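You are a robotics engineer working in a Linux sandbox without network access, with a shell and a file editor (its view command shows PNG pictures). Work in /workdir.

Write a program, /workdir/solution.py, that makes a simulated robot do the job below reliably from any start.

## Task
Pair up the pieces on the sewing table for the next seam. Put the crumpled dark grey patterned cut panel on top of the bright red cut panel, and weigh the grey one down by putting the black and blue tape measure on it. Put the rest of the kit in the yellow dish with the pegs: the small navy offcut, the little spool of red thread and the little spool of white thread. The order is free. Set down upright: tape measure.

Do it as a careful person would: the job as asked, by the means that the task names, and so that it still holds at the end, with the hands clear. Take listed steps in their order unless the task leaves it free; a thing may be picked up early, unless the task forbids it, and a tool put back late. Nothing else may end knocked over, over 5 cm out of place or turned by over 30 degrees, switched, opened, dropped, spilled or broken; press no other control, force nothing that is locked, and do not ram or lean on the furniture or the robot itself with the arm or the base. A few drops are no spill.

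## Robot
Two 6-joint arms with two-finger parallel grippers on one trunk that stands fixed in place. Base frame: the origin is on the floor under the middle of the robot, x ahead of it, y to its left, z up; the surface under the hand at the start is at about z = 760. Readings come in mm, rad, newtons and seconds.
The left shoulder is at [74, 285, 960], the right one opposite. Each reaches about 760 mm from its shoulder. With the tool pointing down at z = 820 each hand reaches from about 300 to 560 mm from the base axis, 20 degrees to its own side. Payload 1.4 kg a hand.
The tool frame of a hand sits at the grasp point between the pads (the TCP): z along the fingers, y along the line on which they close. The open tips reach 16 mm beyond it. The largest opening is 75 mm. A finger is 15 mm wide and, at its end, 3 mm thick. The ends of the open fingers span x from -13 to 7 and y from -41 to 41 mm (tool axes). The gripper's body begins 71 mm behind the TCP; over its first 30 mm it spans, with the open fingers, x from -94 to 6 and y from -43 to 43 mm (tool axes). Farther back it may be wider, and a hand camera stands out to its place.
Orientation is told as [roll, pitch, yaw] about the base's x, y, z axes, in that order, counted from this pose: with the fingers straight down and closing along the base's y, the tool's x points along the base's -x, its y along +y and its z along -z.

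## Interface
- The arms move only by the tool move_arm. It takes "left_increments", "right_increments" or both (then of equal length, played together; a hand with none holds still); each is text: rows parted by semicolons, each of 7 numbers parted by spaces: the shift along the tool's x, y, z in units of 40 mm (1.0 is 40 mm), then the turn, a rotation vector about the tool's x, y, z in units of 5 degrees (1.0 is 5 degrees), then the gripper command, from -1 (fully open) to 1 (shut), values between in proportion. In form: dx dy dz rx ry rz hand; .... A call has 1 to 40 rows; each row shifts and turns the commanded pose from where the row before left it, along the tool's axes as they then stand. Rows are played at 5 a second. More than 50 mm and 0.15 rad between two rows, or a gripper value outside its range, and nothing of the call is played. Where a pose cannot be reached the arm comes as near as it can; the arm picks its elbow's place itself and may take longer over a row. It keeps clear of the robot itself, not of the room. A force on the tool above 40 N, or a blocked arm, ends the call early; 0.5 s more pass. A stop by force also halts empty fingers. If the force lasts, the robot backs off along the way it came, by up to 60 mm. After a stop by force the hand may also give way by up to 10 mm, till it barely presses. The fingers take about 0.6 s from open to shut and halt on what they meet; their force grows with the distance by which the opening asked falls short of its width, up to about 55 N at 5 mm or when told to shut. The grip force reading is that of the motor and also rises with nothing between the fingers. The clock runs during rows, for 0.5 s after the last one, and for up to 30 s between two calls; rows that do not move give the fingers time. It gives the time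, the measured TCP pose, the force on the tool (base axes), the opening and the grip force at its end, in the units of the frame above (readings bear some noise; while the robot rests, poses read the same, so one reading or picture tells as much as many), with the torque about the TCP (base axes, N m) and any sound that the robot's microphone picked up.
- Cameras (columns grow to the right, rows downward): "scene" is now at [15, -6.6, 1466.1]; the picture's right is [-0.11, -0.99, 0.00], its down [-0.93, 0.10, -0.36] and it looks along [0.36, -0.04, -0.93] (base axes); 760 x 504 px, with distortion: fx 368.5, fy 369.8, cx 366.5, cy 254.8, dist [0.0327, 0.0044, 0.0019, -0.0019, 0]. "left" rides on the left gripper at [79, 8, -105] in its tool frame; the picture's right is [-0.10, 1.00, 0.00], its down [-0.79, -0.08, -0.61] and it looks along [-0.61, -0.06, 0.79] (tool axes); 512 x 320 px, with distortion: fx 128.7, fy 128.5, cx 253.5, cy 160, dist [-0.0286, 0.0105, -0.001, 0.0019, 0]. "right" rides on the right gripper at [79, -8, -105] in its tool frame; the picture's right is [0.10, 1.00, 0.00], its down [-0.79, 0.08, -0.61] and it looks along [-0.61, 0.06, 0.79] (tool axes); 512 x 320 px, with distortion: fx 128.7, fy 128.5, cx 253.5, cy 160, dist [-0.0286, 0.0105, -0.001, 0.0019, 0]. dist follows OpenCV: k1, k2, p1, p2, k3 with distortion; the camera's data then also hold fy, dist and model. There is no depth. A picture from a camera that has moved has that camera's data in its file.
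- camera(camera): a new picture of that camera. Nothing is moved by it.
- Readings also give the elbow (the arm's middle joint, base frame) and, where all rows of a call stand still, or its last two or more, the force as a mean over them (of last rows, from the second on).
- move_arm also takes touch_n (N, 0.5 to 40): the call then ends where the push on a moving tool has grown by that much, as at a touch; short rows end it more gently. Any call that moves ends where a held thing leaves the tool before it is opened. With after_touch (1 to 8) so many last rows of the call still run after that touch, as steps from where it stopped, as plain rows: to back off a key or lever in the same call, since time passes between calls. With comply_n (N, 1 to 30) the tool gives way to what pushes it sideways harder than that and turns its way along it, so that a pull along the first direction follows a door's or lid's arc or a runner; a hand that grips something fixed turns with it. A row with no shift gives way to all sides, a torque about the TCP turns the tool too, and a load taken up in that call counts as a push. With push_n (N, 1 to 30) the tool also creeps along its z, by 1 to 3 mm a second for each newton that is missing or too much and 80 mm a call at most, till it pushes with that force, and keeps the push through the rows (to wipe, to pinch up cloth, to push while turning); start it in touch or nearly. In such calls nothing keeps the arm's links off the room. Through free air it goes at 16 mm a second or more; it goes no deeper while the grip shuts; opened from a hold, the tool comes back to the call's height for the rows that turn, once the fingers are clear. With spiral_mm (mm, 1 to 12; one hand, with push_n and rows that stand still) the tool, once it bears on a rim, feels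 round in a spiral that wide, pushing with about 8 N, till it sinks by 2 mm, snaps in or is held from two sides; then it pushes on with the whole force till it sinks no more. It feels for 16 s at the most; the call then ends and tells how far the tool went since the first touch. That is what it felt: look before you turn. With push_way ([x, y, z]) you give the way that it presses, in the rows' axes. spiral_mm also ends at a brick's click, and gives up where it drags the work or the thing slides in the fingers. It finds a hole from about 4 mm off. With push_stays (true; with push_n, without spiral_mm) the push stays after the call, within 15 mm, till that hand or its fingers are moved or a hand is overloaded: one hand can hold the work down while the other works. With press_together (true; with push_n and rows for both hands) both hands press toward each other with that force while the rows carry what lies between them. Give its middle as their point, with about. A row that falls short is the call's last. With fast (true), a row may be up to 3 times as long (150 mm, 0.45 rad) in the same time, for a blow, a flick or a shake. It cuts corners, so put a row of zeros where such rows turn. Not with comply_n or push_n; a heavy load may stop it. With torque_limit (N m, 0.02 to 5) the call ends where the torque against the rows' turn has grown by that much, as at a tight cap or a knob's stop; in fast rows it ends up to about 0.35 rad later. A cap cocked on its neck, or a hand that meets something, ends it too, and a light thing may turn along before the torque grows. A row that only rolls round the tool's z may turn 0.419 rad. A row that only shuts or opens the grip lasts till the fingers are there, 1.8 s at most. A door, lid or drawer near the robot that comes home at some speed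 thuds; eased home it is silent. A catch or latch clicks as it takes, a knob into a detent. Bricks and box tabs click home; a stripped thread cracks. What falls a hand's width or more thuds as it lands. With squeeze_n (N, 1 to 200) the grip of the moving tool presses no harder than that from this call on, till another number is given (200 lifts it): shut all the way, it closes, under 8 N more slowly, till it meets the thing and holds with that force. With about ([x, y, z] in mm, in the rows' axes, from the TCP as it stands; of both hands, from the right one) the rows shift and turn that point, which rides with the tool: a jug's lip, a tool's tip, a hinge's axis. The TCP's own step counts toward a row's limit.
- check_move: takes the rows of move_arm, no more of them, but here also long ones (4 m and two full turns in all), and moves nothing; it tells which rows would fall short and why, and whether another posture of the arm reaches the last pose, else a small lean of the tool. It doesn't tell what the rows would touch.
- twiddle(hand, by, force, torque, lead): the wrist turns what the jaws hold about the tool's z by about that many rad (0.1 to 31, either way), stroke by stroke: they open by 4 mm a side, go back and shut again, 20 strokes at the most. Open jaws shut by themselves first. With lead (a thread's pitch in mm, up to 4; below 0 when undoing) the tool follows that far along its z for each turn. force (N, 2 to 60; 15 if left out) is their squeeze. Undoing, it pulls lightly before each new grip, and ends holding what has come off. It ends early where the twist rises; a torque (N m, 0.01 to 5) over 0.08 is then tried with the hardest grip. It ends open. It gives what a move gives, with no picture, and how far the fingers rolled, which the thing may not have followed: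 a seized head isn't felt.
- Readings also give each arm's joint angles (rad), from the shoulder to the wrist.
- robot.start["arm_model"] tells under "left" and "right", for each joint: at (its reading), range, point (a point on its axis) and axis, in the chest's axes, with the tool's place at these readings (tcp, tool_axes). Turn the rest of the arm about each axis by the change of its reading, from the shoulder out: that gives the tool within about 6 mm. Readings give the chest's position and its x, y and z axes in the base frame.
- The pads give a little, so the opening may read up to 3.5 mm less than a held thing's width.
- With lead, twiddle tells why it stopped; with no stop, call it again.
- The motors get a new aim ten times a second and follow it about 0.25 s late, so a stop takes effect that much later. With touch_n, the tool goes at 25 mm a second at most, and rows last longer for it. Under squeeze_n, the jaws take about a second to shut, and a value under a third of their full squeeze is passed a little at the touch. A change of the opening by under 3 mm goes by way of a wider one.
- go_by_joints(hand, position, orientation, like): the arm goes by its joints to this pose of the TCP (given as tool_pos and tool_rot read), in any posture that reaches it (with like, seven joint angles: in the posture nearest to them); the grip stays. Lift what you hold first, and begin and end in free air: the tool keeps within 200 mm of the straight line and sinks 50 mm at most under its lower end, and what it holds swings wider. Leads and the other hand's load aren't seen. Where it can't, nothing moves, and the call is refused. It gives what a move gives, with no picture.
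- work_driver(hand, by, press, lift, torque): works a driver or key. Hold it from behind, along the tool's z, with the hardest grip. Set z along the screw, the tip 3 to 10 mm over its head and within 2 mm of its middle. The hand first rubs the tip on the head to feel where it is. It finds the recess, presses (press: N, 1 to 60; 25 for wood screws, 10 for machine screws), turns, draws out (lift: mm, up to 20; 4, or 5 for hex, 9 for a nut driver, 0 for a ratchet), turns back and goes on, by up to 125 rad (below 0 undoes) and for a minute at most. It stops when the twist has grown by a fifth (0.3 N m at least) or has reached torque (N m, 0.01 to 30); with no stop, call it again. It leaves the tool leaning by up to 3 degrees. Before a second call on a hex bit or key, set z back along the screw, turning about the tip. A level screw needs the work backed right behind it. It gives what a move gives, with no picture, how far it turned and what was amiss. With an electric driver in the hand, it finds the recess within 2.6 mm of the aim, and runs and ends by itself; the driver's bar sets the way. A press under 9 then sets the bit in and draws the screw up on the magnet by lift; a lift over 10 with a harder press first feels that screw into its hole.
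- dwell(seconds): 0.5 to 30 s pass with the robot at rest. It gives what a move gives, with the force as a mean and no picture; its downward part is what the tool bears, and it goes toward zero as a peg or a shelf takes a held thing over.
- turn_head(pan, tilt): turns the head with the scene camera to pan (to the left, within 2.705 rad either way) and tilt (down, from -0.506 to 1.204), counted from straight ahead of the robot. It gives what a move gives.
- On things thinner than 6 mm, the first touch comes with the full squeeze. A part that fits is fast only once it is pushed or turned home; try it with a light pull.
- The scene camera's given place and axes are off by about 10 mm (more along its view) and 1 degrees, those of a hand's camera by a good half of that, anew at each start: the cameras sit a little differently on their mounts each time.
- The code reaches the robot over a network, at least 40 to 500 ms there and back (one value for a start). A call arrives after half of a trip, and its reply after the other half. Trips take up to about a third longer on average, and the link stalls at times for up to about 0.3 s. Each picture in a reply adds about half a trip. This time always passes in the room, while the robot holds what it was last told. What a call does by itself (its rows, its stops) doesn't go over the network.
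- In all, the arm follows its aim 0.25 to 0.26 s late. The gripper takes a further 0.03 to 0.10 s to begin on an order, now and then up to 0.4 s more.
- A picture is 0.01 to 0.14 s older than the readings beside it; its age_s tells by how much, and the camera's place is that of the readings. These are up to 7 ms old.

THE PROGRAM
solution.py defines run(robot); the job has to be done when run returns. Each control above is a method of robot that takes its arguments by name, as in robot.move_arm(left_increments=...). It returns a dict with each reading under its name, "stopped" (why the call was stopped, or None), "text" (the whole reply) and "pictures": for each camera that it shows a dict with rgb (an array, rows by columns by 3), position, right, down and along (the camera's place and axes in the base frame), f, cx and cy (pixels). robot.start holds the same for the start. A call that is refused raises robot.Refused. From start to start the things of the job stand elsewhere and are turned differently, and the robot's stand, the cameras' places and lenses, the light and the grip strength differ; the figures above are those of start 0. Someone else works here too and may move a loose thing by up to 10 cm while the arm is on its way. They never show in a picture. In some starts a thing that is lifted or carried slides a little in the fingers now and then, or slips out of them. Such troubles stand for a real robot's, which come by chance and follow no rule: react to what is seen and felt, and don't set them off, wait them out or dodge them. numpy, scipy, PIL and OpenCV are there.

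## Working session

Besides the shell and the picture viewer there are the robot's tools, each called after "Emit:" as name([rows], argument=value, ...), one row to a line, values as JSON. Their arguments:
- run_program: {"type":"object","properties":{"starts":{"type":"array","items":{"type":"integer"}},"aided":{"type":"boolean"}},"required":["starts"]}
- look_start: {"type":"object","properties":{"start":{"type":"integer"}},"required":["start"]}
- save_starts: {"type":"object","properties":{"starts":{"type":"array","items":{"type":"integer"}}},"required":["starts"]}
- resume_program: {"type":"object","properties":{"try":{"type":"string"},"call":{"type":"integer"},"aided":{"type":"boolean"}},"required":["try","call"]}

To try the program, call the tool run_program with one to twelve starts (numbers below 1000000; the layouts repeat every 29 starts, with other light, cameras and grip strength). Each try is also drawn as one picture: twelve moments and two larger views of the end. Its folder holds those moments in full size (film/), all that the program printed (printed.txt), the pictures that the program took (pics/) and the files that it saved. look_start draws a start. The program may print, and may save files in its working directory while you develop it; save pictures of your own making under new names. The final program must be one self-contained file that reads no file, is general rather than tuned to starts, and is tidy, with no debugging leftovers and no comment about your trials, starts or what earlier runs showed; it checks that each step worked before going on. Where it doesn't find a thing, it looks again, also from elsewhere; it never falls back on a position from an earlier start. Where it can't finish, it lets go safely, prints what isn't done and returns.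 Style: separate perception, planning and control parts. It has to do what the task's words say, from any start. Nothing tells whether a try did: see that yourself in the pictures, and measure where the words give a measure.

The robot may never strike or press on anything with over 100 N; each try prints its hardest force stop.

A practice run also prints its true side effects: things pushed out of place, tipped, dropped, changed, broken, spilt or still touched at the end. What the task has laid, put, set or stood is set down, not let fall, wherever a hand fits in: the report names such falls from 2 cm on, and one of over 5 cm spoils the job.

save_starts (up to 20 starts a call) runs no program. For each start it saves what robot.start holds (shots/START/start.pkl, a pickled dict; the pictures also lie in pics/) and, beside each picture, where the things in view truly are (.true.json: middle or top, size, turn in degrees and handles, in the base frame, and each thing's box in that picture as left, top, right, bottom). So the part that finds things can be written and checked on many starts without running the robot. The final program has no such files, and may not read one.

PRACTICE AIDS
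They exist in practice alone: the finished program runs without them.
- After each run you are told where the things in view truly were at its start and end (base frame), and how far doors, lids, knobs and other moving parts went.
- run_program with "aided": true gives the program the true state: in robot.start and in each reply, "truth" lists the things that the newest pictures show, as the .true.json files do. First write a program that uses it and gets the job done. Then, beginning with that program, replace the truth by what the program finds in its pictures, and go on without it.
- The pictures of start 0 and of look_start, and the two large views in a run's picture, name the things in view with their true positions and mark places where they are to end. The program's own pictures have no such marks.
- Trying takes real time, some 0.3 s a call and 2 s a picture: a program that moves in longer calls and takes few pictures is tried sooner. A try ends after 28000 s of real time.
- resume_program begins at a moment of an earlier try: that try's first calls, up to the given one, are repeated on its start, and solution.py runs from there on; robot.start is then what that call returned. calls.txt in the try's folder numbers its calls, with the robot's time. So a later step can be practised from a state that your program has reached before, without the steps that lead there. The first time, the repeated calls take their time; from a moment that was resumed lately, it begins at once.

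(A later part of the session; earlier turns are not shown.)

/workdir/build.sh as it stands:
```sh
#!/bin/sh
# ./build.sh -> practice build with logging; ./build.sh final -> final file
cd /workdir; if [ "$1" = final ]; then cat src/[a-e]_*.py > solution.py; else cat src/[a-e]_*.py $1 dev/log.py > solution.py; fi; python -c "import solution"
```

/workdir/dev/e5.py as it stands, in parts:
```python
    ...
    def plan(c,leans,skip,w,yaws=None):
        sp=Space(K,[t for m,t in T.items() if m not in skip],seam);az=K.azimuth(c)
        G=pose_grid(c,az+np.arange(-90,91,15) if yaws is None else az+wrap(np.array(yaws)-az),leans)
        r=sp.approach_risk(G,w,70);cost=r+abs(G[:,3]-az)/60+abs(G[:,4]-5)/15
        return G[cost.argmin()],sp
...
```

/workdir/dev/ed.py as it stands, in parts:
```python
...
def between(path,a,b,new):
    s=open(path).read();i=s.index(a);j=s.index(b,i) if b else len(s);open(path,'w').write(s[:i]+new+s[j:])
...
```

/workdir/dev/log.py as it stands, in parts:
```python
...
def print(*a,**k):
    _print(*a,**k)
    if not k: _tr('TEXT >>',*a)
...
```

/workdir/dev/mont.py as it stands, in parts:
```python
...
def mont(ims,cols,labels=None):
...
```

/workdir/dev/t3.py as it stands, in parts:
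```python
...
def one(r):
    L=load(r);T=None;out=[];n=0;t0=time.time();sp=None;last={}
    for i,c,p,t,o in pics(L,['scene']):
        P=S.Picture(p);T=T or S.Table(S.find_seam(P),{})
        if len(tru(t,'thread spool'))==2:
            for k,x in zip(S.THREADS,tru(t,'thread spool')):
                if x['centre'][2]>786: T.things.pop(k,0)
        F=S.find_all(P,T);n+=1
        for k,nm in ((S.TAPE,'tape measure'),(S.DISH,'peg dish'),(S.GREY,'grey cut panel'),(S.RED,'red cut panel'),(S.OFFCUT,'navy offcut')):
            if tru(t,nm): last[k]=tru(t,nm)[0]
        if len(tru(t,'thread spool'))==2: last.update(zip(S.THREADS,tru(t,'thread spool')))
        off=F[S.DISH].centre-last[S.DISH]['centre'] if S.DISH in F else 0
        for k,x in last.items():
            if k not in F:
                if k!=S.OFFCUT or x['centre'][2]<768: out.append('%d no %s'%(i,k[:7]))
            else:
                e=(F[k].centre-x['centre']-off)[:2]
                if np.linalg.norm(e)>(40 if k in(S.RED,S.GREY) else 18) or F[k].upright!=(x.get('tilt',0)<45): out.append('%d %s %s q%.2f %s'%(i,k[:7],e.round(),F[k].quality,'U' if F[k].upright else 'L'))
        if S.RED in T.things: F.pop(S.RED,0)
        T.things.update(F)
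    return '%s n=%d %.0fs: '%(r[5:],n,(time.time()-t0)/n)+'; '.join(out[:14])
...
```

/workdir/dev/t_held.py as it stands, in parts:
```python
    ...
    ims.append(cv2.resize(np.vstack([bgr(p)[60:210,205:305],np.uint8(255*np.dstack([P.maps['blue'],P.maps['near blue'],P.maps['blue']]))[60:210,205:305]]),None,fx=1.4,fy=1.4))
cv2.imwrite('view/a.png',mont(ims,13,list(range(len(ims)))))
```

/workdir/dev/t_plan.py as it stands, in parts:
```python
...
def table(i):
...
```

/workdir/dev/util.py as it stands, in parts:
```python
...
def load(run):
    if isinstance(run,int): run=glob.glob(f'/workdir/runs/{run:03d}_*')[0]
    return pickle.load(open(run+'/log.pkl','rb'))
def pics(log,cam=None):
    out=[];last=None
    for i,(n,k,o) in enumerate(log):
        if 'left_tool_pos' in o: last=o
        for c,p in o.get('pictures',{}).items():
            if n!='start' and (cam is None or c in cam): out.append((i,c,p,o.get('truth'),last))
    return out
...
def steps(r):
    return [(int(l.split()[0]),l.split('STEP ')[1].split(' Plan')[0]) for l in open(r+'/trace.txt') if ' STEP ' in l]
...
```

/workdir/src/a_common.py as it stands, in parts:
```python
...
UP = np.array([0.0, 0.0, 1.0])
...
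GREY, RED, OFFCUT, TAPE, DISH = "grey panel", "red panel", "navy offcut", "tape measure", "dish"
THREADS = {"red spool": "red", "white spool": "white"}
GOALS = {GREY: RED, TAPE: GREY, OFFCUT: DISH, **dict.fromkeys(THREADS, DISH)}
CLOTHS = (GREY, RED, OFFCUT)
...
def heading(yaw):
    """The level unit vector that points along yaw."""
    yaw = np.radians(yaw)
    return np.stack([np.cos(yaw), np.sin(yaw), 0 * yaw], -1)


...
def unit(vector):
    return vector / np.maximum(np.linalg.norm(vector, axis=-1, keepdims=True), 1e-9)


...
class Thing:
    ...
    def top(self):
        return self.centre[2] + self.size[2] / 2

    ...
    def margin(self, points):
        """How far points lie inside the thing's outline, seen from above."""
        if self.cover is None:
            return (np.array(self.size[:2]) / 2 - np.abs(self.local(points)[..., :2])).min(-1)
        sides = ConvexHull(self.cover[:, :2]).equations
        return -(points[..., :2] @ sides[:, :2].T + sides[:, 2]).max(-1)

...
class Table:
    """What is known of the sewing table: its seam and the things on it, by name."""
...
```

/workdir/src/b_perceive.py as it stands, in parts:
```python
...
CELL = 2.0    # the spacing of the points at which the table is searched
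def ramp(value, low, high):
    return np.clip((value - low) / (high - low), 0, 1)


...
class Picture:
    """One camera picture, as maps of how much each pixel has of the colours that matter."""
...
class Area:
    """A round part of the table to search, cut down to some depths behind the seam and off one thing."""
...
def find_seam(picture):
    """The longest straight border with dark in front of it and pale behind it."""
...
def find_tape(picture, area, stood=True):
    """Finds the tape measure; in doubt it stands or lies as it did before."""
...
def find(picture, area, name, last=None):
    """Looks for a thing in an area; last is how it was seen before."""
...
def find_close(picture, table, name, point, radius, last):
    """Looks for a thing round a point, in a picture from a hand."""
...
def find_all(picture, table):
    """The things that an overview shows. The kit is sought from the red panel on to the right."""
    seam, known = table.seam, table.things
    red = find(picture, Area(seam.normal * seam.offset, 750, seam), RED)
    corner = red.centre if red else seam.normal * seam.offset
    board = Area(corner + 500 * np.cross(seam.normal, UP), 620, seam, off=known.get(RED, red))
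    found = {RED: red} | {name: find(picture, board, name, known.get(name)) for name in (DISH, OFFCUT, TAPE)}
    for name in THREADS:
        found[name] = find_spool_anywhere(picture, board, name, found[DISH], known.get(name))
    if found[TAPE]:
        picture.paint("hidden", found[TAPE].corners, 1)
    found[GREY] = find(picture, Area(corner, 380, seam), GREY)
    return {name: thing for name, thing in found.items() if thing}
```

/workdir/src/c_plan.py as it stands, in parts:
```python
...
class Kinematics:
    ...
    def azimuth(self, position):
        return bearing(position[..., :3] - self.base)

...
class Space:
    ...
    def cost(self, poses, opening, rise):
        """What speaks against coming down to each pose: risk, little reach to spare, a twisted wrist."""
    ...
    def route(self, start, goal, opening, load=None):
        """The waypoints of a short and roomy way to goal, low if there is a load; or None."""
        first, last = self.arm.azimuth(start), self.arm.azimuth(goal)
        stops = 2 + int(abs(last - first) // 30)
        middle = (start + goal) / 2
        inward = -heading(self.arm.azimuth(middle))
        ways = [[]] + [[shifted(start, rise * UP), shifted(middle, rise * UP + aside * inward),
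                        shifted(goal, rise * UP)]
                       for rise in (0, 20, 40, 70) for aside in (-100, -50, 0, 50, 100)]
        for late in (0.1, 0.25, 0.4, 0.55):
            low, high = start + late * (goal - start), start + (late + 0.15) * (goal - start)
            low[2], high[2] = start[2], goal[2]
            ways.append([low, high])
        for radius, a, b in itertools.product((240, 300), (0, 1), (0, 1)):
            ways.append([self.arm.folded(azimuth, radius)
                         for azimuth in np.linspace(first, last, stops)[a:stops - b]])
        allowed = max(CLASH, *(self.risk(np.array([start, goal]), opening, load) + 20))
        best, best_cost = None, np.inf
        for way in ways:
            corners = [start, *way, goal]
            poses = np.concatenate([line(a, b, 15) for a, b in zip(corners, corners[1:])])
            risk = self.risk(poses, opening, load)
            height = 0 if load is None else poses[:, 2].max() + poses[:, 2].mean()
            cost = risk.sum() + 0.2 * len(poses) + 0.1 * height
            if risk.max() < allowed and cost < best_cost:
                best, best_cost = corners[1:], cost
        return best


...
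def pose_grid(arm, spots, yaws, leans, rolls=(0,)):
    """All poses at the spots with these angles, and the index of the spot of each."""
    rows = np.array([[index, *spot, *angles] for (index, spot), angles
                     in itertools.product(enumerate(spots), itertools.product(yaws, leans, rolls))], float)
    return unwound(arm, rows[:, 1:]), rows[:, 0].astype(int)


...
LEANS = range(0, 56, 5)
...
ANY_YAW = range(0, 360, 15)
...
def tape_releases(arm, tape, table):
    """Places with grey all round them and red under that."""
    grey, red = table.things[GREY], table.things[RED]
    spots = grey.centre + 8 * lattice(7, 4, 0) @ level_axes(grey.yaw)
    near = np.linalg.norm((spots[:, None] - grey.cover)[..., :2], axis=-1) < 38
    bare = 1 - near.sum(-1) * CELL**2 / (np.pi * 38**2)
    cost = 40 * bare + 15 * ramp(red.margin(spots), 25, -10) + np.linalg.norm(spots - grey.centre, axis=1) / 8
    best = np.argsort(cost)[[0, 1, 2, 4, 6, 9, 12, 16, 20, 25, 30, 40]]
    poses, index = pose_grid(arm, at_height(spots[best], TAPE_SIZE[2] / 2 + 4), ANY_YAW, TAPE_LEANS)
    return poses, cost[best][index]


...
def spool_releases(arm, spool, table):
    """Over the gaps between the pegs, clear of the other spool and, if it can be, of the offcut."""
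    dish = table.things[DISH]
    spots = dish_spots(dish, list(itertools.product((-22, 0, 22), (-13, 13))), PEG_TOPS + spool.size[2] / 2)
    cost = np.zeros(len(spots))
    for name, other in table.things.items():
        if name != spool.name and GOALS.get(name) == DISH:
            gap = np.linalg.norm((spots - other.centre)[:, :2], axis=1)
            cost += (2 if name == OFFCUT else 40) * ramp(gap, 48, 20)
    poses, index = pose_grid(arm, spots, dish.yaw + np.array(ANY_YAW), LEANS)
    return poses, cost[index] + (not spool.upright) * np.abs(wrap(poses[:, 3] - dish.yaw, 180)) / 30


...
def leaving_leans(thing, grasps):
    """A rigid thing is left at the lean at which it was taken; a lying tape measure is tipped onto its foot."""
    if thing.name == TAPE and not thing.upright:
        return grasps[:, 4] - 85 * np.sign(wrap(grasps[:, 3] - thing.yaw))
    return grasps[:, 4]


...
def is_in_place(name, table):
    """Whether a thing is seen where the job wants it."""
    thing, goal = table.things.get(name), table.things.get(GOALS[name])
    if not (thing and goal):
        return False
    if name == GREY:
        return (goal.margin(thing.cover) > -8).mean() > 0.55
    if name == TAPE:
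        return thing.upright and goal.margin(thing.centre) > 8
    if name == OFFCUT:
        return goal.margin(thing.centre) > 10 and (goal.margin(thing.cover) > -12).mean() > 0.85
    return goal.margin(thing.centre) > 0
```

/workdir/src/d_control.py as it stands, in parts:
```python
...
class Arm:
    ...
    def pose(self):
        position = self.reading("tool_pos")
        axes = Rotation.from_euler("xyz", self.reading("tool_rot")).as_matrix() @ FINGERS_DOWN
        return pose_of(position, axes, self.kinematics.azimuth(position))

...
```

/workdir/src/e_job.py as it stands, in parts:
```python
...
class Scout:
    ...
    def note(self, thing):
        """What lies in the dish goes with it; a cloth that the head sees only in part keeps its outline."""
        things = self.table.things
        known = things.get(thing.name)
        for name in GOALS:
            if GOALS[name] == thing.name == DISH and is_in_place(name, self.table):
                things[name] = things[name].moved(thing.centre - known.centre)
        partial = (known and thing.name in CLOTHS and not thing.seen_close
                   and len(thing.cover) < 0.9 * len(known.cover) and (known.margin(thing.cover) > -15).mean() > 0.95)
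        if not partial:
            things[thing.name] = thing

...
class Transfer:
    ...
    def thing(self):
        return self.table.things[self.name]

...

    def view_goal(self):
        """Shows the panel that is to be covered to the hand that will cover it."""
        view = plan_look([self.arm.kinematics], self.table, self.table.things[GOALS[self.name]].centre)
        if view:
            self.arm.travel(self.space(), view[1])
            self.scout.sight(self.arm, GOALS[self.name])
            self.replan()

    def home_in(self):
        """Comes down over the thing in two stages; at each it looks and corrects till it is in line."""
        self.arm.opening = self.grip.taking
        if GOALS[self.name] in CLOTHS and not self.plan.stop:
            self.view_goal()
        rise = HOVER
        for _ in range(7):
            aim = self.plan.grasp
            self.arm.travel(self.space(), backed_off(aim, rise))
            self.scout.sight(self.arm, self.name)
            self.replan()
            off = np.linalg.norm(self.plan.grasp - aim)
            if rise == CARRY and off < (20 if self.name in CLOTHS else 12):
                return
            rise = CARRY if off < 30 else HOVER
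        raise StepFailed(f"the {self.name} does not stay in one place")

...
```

```bash
cd /workdir && rm -f view/a.png; grep -E '^(45|72|74|102|104) (SURV|SIGHT)' runs/016_start16/trace.txt | sed 's/dish.*tape/tape/; s/red spool.*grey/grey/'; cat > dev/t_top.py <<'E'
# top views of the head picture right after the tape was set down
from dev.t2 import *
ims=[]
for r in sorted(glob.glob('runs/'+sys.argv[1])):
    try: L=load(r)
    except Exception: continue
    done=0;last=None
    for i,c,p,t,o in pics(L,['scene']):
        x,g=tru(t,'tape measure'),tru(t,'grey cut panel')
        if not(x and g) or np.linalg.norm(np.subtract(x[0]['centre'],g[0]['centre']))>70: continue
        if last is not None and np.linalg.norm(last-x[0]['centre'])<5: continue
        last=np.array(x[0]['centre'])
        P=S.Picture(p);F=S.find_all(P,S.Table(S.find_seam(P),{}))
        c0=np.array(g[0]['centre']);im=top(p,782,(c0[0]+110,c0[0]-110),(c0[1]+110,c0[1]-110),1.);uv=lambda q:np.int32([c0[1]+110-q[...,1],c0[0]+110-q[...,0]]).T
        txt=r[5:8]+r[14:]
        if S.GREY in F:
            for u in uv(F[S.GREY].cover[::3]): im[u[1]%220,u[0]%220]=(0,255,0)
            if S.TAPE in F: txt+=' m%.0f'%F[S.GREY].margin(F[S.TAPE].centre)
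        if S.TAPE in F: cv2.circle(im,tuple(uv(F[S.TAPE].centre)),3,(0,255,255),-1)
        cv2.putText(im,txt,(2,214),0,.5,(255,255,255));ims.append(im)
cv2.imwrite('view/a.png',mont(ims,8,['']*len(ims)))
E
OMP_NUM_THREADS=1 python -m dev.t_top '01*'
```

```text
45 SIGHT grey panel [437.5 110.8 788. ] y161 q1.00 180x84
72 SURVEY [ 7.1 21.5  0. ] red panel [418.8  68.  777. ] y96 q1.00 241x196; tape measure [447.5 113.6 792.5] y220 q0.42; grey panel [436.1  89.7 788. ] y153 q1.00 125x66
74 SIGHT grey panel [441.2  71.3 788. ] y152 q1.00 131x64
102 SURVEY [ 5.3 13.9  0. ] red panel [417.9  61.  777. ] y96 q1.00 241x195; tape measure [480.5  70.7 792.5] y160 q0.47; grey panel [405.2  98.2 788. ] y148 q1.00 129x64
104 SIGHT grey panel [419.   90.5 788. ] y129 q1.00 190x71
```

View /workdir/view/a.png

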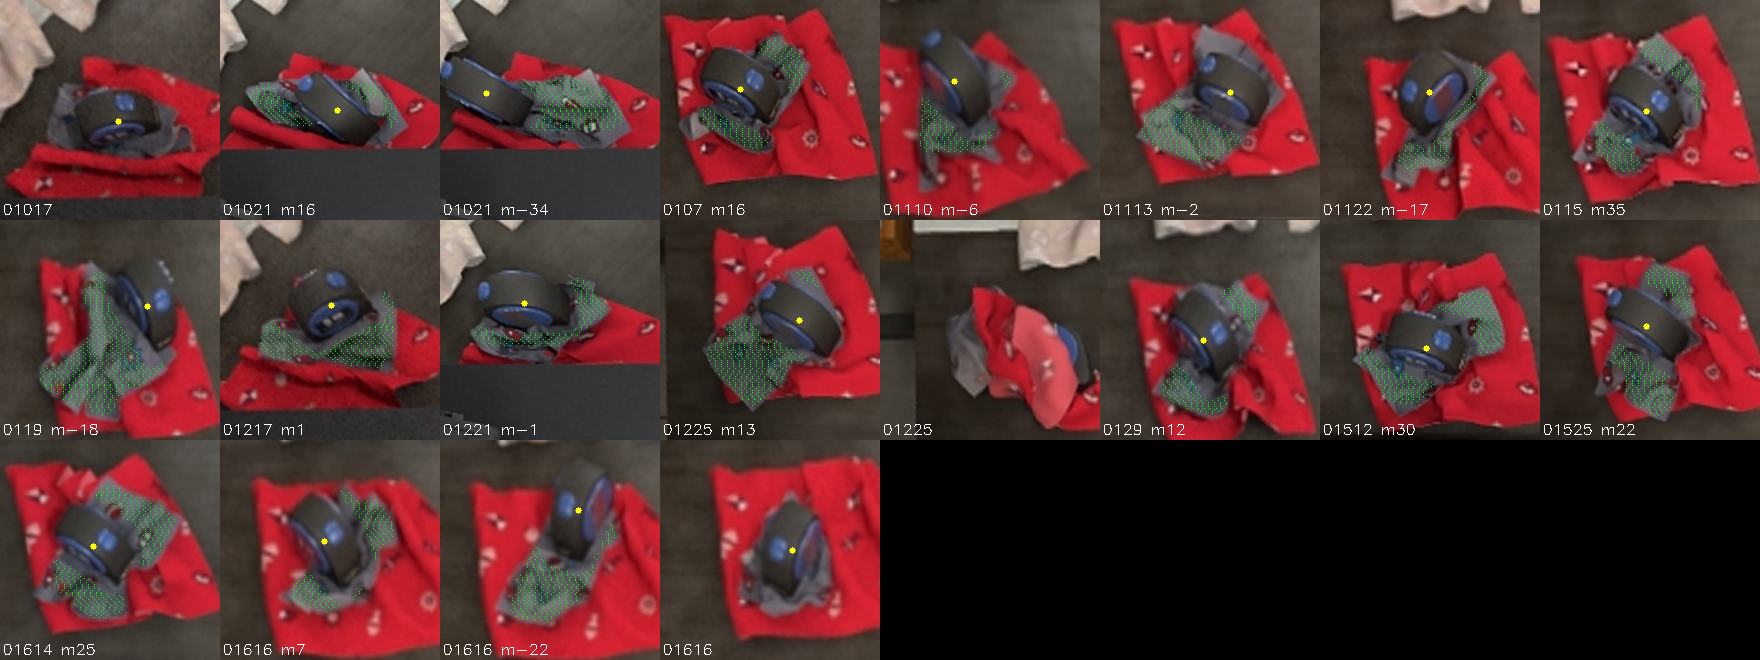

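```bash
cd /workdir && cat > /tmp/x.py <<'E'
from dev.t2 import *
for r in sorted(glob.glob('runs/01*')):
    try: st=steps(r);L=load(r);i0=[s[0] for s in st if s[1]=='tape measure'][0]
    except Exception: continue
    V=[v for v in pics(L) if i0<=v[0]<i0+9];i,c,p,t,o=V[0];P=S.Picture(p);T=S.Table(S.find_seam(P),{});T.things=F=S.find_all(P,T)
    g=np.array(tru(t,'grey cut panel')[0]['centre']);tp=np.array(tru(t,'tape measure')[0]['centre'])
    out=[r[5:],'head',(F[S.GREY].centre-g)[:2].round(),'head-tape',(F[S.GREY].centre-g-F[S.TAPE].centre+tp)[:2].round()]
    H=[v for v in V[1:] if v[1]!='scene']
    if r[5:8]>='012':
        i,c,p,t,o=H.pop(0);f=S.find_close(pic(r[5:],c,p,o),T,S.GREY,g,200,None);out+=['hand',(f.centre-g)[:2].round(),pose(o,c)[3:5].round(),round(np.linalg.norm((p['position']-g)[:2]))]
    for i,c,p,t,o in H[:2]:
        f=S.find_tape(pic(r[5:],c,p,o),S.Area(tp,60));out+=['via',(F[S.GREY].centre-g-F[S.TAPE].centre+f.centre)[:2].round()]
    print(*out)
E
OMP_NUM_THREADS=1 python /tmp/x.py
```

```text
010_start17 head [-12.  -2.] head-tape [ 6. -6.] via [ 5. -8.] via [ 4. -8.]
010_start21 head [388.  -5.] head-tape [399.  -3.] via [398. -12.] via [400.  -8.]
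010_start7 head [11. 22.] head-tape [-0.  3.] via [-9. -1.] via [-10.  -2.]
011_start10 head [-18.  29.] head-tape [ 2. -4.] via [-3. 10.] via [-3.  7.]
011_start13 head [10.  0.] head-tape [  1. -12.] via [ -1. -11.] via [ -3. -15.]
011_start22 head [-6. -8.] head-tape [ 12. -10.] via [13. -8.] via [ 13. -10.]
011_start25 head [-5. -4.] head-tape [-7. -8.] via [-10.  -9.] via [-10.  -8.]
011_start5 head [-1.  3.] head-tape [ 2. -1.] via [-6. -1.] via [-5. -1.]
011_start9 head [-19.  -0.] head-tape [-4. -7.] via [ -3. -10.] via [ -6. -11.]
012_start17 head [-11.   1.] head-tape [ 6. -3.] hand [ 3. 11.] [30. 15.] 86 via [ 5. -5.] via [ 4. -3.]
012_start21 head [ 5. 14.] head-tape [-3.  4.] hand [-6. 10.] [60. 15.] 84 via [-7.  0.] via [-6.  1.]
012_start25 head [-3.  4.] head-tape [-5. -0.] hand [-4. 10.] [59. 30.] 119 via [-8. -1.] via [-10.  -5.]
012_start9 head [-25.   4.] head-tape [-10.  -3.] hand [-5. 14.] [30. 15.] 114 via [-10.  -6.] via [-12.  -6.]
015_start12 head [-16.   3.] head-tape [-5.  8.] hand [-8. -3.] [59. 15.] 112 via [-11.   6.] via [-9.  6.]
015_start25 head [-4.  0.] head-tape [-6. -3.] hand [0. 2.] [60. 30.] 128 via [-9. -6.] via [-9. -8.]
016_start14 head [-5.  6.] head-tape [-4.  9.] hand [-5. 20.] [59. 15.] 116 via [-5. 10.] via [-6. 11.]
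016_start16 head [ -4. -10.] head-tape [-4.  7.] hand [ 5. 26.] [44. 30.] 109 via [-2. 16.] via [-4. 18.]
```

```bash
cd /workdir && export OMP_NUM_THREADS=1 && python - <<'E'
from dev.ed import *
sub(A,"GOALS = {GREY: RED, TAPE: GREY, OFFCUT: DISH, **","GOALS = {OFFCUT: DISH, GREY: RED, TAPE: GREY, **")
between(E,'    def view_goal','    def home_in','')
sub(E,'''        if GOALS[self.name] in CLOTHS and not self.plan.stop:
            self.view_goal()
''','')
sub(E,'''        partial = (known and thing.name in CLOTHS and not thing.seen_close
                   and len(thing.cover) < 0.9 * len(known.cover) and (known.margin(thing.cover) > -15).mean() > 0.95)
''','''        partial = (known and thing.name in CLOTHS and not thing.seen_close
                   and len(thing.cover) < 0.9 * len(known.cover)
                   and (known.margin(thing.cover) > -15).mean() > 0.8)
''')
sub(B,"find(picture, Area(corner, 380, seam), GREY)","find(picture, Area(corner + 110 * seam.normal, 290, seam), GREY)")
sub(C,"goal.margin(thing.centre) > 8","goal.margin(thing.centre) > 3")
E
./build.sh; cat dev/t_plan.py
```

```text
from dev.util import *
import dev.S as S,time
from dev.layouts import layout
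from dataclasses import replace
def table(i):
    T,seam=layout(i,S);nm={'dish':S.DISH,'tape':S.TAPE,'offcut':S.OFFCUT,'red':S.RED,'grey':S.GREY};out={}
    for k,t in T.items():
        t=replace(t,name=nm.get(k,k))
        if k=='grey': t=replace(t.moved(12*S.heading(t.yaw+90)),size=(160,70,26))
        if k=='tape': t=replace(t,size=S.TAPE_SIZE)
        if k in('offcut','red','grey'):
            t.cover=np.array([t.centre+a*S.heading(t.yaw)+b*S.heading(t.yaw+90) for a in np.linspace(-.5,.5,25)*t.size[0] for b in np.linspace(-.5,.5,25)*t.size[1]])
            if k=='red': t=S.cloth(S.RED,t.cover[t.cover[:,0]>196],34)
        out[t.name]=t
    return S.Table(seam,out)
def laid(p):
    c=p.release[:3]+44*S.heading(p.release[3]);y=p.release[3]
    return S.cloth(S.GREY,np.array([c+a*S.heading(y)+b*S.heading(y+90) for a in np.arange(-85,85,2) for b in np.arange(-32,32,2)]),26)
st=pickle.load(open('shots/0/start.pkl','rb'));K={h:S.Kinematics(st,h) for h in S.SIDE}
if __name__=='__main__':
  for i in map(int,sys.argv[1:]) if sys.argv[1:] else range(29):
    T=table(i);print(str(i).ljust(2),end=' ');t0=time.time()
    for n in S.GOALS:
        if n not in T.things: print('| ?',end='');continue
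        P=[p for p in (S.plan_move(k,n,T) for k in K.values()) if p]
        if not P: print('| NONE',n,end='');continue
        p=min(P,key=lambda p:p.cost);k=K[p.hand]
        r1=S.Space(k,T,[n]).route(k.parked,S.backed_off(p.grasp,80),60)
        r2=S.Space(k,T,[n,S.GOALS[n]]).route(S.backed_off(p.grasp,48),S.backed_off(p.release,48),30,S.load_points(T.things[n],p.seat)) if n!=S.GREY else [p.grasp]
        print('|',p.hand[0],'%d,%d,%d>%d c%d'%(*p.grasp[3:],p.release[3],p.cost),'' if r1 else 'NOR1','z%d'%max(x[2] for x in r2) if r2 else 'NOR2',end=' ')
        if n==S.GREY: T.things[n]=laid(p)
        else: T.things[n]=replace(T.things[n].moved((p.release[:3]-T.things[n].centre)*[1,1,0]+[0,0,12]),yaw=p.release[3])
        if i in(17,21) and n in(S.GREY,S.TAPE): print(T.things[n].centre[:2],end='')
    print(round(time.time()-t0))
```

```bash
cd /workdir && export OMP_NUM_THREADS=1 && sed -i 's/np.arange(-32,32,2)\]),26)/np.arange(-32,32,2)]),56)/; s/S.Space(k,T,\[n,S.GOALS\[n\]\]).route(S.backed_off(p.grasp,48),S.backed_off(p.release,48)/S.Space(k,T,[n,S.OFFCUT]).route(S.backed_off(p.grasp,50),S.shifted(p.release,74*S.UP) if n==S.TAPE else S.backed_off(p.release,32)/' dev/t_plan.py && (python -m dev.t_plan $(seq 0 14) > /tmp/p1 2>&1 & python -m dev.t_plan $(seq 15 28) > /tmp/p2 2>&1; wait; cat /tmp/p1 /tmp/p2)
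```

```text
0  | r 90,0,0>0 c2  z870 | l 0,40,0>-75 c8  z776 | r 39,15,0>59 c4  z870 | r 12,20,0>-60 c3  z833 | r -16,10,0>-60 c5  z877 5
1  | r 90,0,0>0 c2  z830 | l 0,40,0>-45 c7  z776 | r 101,10,0>60 c6  z870 | r 44,25,0>60 c5  z833 | r 1,30,0>60 c9  z837 5
2  | r 90,0,0>0 c2  z830 | l 0,40,0>-45 c7  z776 | r 87,10,0>60 c4  z870 | r 12,25,0>-14 c4  z833 | r -30,10,0>-59 c4  z877 5
3  | r 0,0,0>0 c2  z830 | l 0,40,0>-45 c7  z776 | r 78,10,0>45 c4  z870 | r -1,10,0>0 c1  z833 | r 0,25,0>60 c4  z837 5
4  | r 90,0,0>0 c3  z870 | l 0,40,0>-45 c7  z776 | r 16,10,0>60 c3  z870 | r -19,15,0>-30 c2  z833 | r -37,10,0>-45 c3  z877 4
5  | r 0,0,0>0 c2  z830 | l 0,40,0>-30 c7  z776 | r 7,25,0>60 c5  z870 | r 3,20,0>0 c2  z833 | r -20,15,0>-60 c3  z837 5
6  | r 90,0,0>0 c2  z830 | l 0,40,0>-75 c8  z776 | r -82,15,0>59 c5  z870 | r -30,20,0>-59 c3  z837 | r -20,15,0>-60 c6  z877 5
7  | r 90,0,0>0 c2  z830 | l 0,40,0>-45 c7  z776 | r 63,15,0>60 c5  z870 | r -10,20,0>-30 c3  z833 | r -44,10,0>-60 c4  z837 5
8  | r 90,0,0>0 c2  z830 | l 0,40,0>-45 c7  z776 | r -87,10,10>60 c7  z870 | r -18,25,0>-29 c3  z833 | r -31,15,0>-44 c5  z877 5
9  | r 0,0,0>0 c1  z830 | l 0,40,0>-44 c8  z776 | r 53,15,0>29 c4  z870 | r -8,15,0>-15 c2  z833 | r -6,25,0>-45 c4  z833 4
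10 | r 0,10,0>0 c2  z830 | l 0,40,0>-29 c7  z776 | r -14,25,0>44 c8  z870 | r 15,30,0>0 c4  z833 | r -17,25,0>-60 c4  z877 4
11 | r 90,0,0>0 c2  z870 | l 0,40,0>-45 c7  z776 | r -8,20,0>60 c4  z870 | r 6,30,0>-29 c4  z833 | r -9,10,0>-59 c5  z877 5
12 | r 90,0,0>0 c2  z830 | l 0,40,0>-74 c7  z776 | r -3,20,0>59 c4  z870 | r 19,10,0>-45 c2  z833 | r 1,25,0>-75 c6  z877 6
13 | r 90,0,0>0 c2  z830 | l 0,40,0>-45 c7  z776 | r 96,10,-20>60 c10  z870 | r 86,10,0>-14 c3  z833 | r -21,15,0>-90 c3  z837 5
14 | r 90,0,0>0 c2  z830 | l 0,40,0>-45 c7  z776 | r 48,10,0>60 c4  z870 | r -9,25,0>-15 c3  z833 | r -27,15,0>-60 c3  z877 5
15 | r 90,0,0>0 c2  z850 | l 0,40,0>-75 c8  z776 | r 74,15,-10>59 c6  z870 | r 22,10,0>-44 c2  z837 | r -17,20,0>-75 c6  z877 4
16 | r 0,0,0>0 c2  z830 | l 0,40,0>-29 c7  z776 | r -60,20,0>44 c5  z870 | r 4,30,0>-15 c4  z833 | r -72,10,0>30 c3  z837 3
17 | r 44,10,0>44 c4  z830 | l 60,15,0>-90 c6  z776 [244.3 257. ]| l -76,10,0>-74 c7  z870 [244.3 257. ]| r 42,30,0>30 c4  z833 | r 14,30,0>29 c5  z833 4
18 | r 90,0,0>0 c2  z830 | l 0,40,0>-45 c7  z776 | r 62,10,0>60 c4  z870 | r -3,20,0>0 c2  z833 | r -17,25,0>60 c4  z833 6
19 | r 90,0,0>0 c2  z830 | l 0,40,0>-45 c7  z776 | r 75,10,0>45 c4  z870 | r 53,25,0>-15 c5  z837 | r -23,20,0>-60 c4  z877 6
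20 | r 0,0,0>0 c2  z830 | l 0,40,0>-29 c7  z776 | r 33,15,0>44 c3  z870 | r -10,25,0>0 c3  z833 | r -17,10,0>60 c2  z833 4
21 | r 45,10,0>44 c4  z830 | l 30,15,0>-90 c11  z776 [231.4 292. ]| l -33,0,0>-59 c8  z870 [231.4 292. ]| l -24,40,0>-30 c5  z833 | r 27,50,0>29 c18  z837 4
22 | r 90,0,0>0 c2  z830 | l 0,40,0>-45 c7  z776 | l -48,45,0>-59 c8  z870 | r 0,30,0>60 c4  z857 | r 1,10,0>59 c7  z877 5
23 | r 90,0,0>0 c2  z830 | l 0,40,0>-74 c7  z776 | r -44,10,0>59 c4  z870 | r -16,25,0>-60 c4  z837 | r -45,10,0>-60 c6  z877 5
24 | r 90,0,0>0 c2  z870 | l 0,40,0>-45 c7  z776 | r 91,10,0>60 c4  z870 | r -16,10,0>-14 c1  z837 | r -39,10,0>-90 c2  z837 5
25 | r 89,0,0>0 c2  z830 | l 0,40,0>-44 c7  z776 | r 64,25,0>60 c5  z870 | r 9,10,0>15 c1  z833 | r -19,10,0>-30 c2  z833 5
26 | r 90,0,0>0 c2  z830 | l 0,40,0>-45 c7  z776 | r 4,10,0>60 c3  z870 | r 5,30,0>-30 c4  z833 | r -29,10,0>-60 c5  z877 4
27 | r 0,0,0>0 c2  z830 | l 0,40,0>-29 c7  z776 | r 75,15,0>44 c4  z870 | r 5,10,0>-15 c2  z833 | r -14,10,0>-90 c2  z877 5
28 | r 90,0,0>0 c2  z830 | l 0,40,0>-75 c8  z776 | r 65,15,0>59 c4  z870 | r 4,25,0>60 c4  z837 | r -13,10,0>59 c6  z833 6
```

```bash
cd /workdir && export OMP_NUM_THREADS=1 && python - <<'E'
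from dev.ed import *
sub(C,'''        inward = -heading(self.arm.azimuth(middle))
''','''        across = unit(np.cross(UP, (goal - start)[:3]))
''')
sub(C,"aside * inward","aside * across")
sub(C,'''    """Over the gaps between the pegs, clear of the other spool and, if it can be, of the offcut."""''','''    """Over the gaps between the pegs, on the side away from the other spool, wherever that is."""''')
between(C,'''    for name, other in table.things.items():
        if name != spool.name''','    poses, index = pose_grid(arm, spots, dish.yaw + np.array(ANY_YAW), LEANS)\n    return poses, cost[index]','''    for name in THREADS.keys() & table.things.keys() - {spool.name}:
        gap = np.linalg.norm((spots - table.things[name].centre)[:, :2], axis=1)
        cost += 40 * ramp(gap, 48, 20) + (gap.max() - gap) / 8
''')
sub(C,"bare = 1 - near.sum(-1) * CELL**2 / (np.pi * 38**2)","bare = 1 - near.sum(-1) / near.sum(-1).max()")
E
./build.sh; (python -m dev.t_plan $(seq 0 14) > /tmp/p1 2>&1 & python -m dev.t_plan $(seq 15 28) > /tmp/p2 2>&1; wait; cat /tmp/p1 /tmp/p2 | cut -d'|' -f1,5,6 | sed 's/[rl] [-0-9,>]* //g' | tr '\n' ';')
```

```text
0  | c2  z833 | c1  z837 5;1  | c4  z833 | c4  z833 5;2  | c3  z833 | c0  z833 5;3  | c0  z837 | c2  z837 5;4  | c0  z833 | c0  z837 4;5  | c1  z833 | c1  z833 5;6  | c1  z833 | c0  z833 5;7  | c1  z833 | c0  z833 4;8  | c2  z833 | c0  z833 5;9  | c0  z833 | c3  z837 4;10 | c2  z833 | c2  z833 4;11 | c3  z837 | c0  z837 5;12 | c1  z837 | c2  z833 5;13 | c1  z833 | c0  z837 4;14 | c2  z833 | c0  z833 5;15 | c1  z833 | c2  z837 6;16 | c2  z833 | c2  z833 4;17 | c2  z833 | c4  z833 4;18 | c1  z833 | c2  z833 5;19 | c4  z833 | c1  z833 6;20 | c2  z833 | c0  z833 4;21 | c3  z833 | c17  z837 4;22 | c3  z857 | c2  z833 4;23 | c3  z833 | c0  z833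 5;24 | c0  z833 | c0  z833 5;25 | c0  z833 | c0  z833 4;26 | c3  z837 | c0  z833 5;27 | c0  z833 | c1  z833 4;28 | c2  z833 | c1  z837 5;
```

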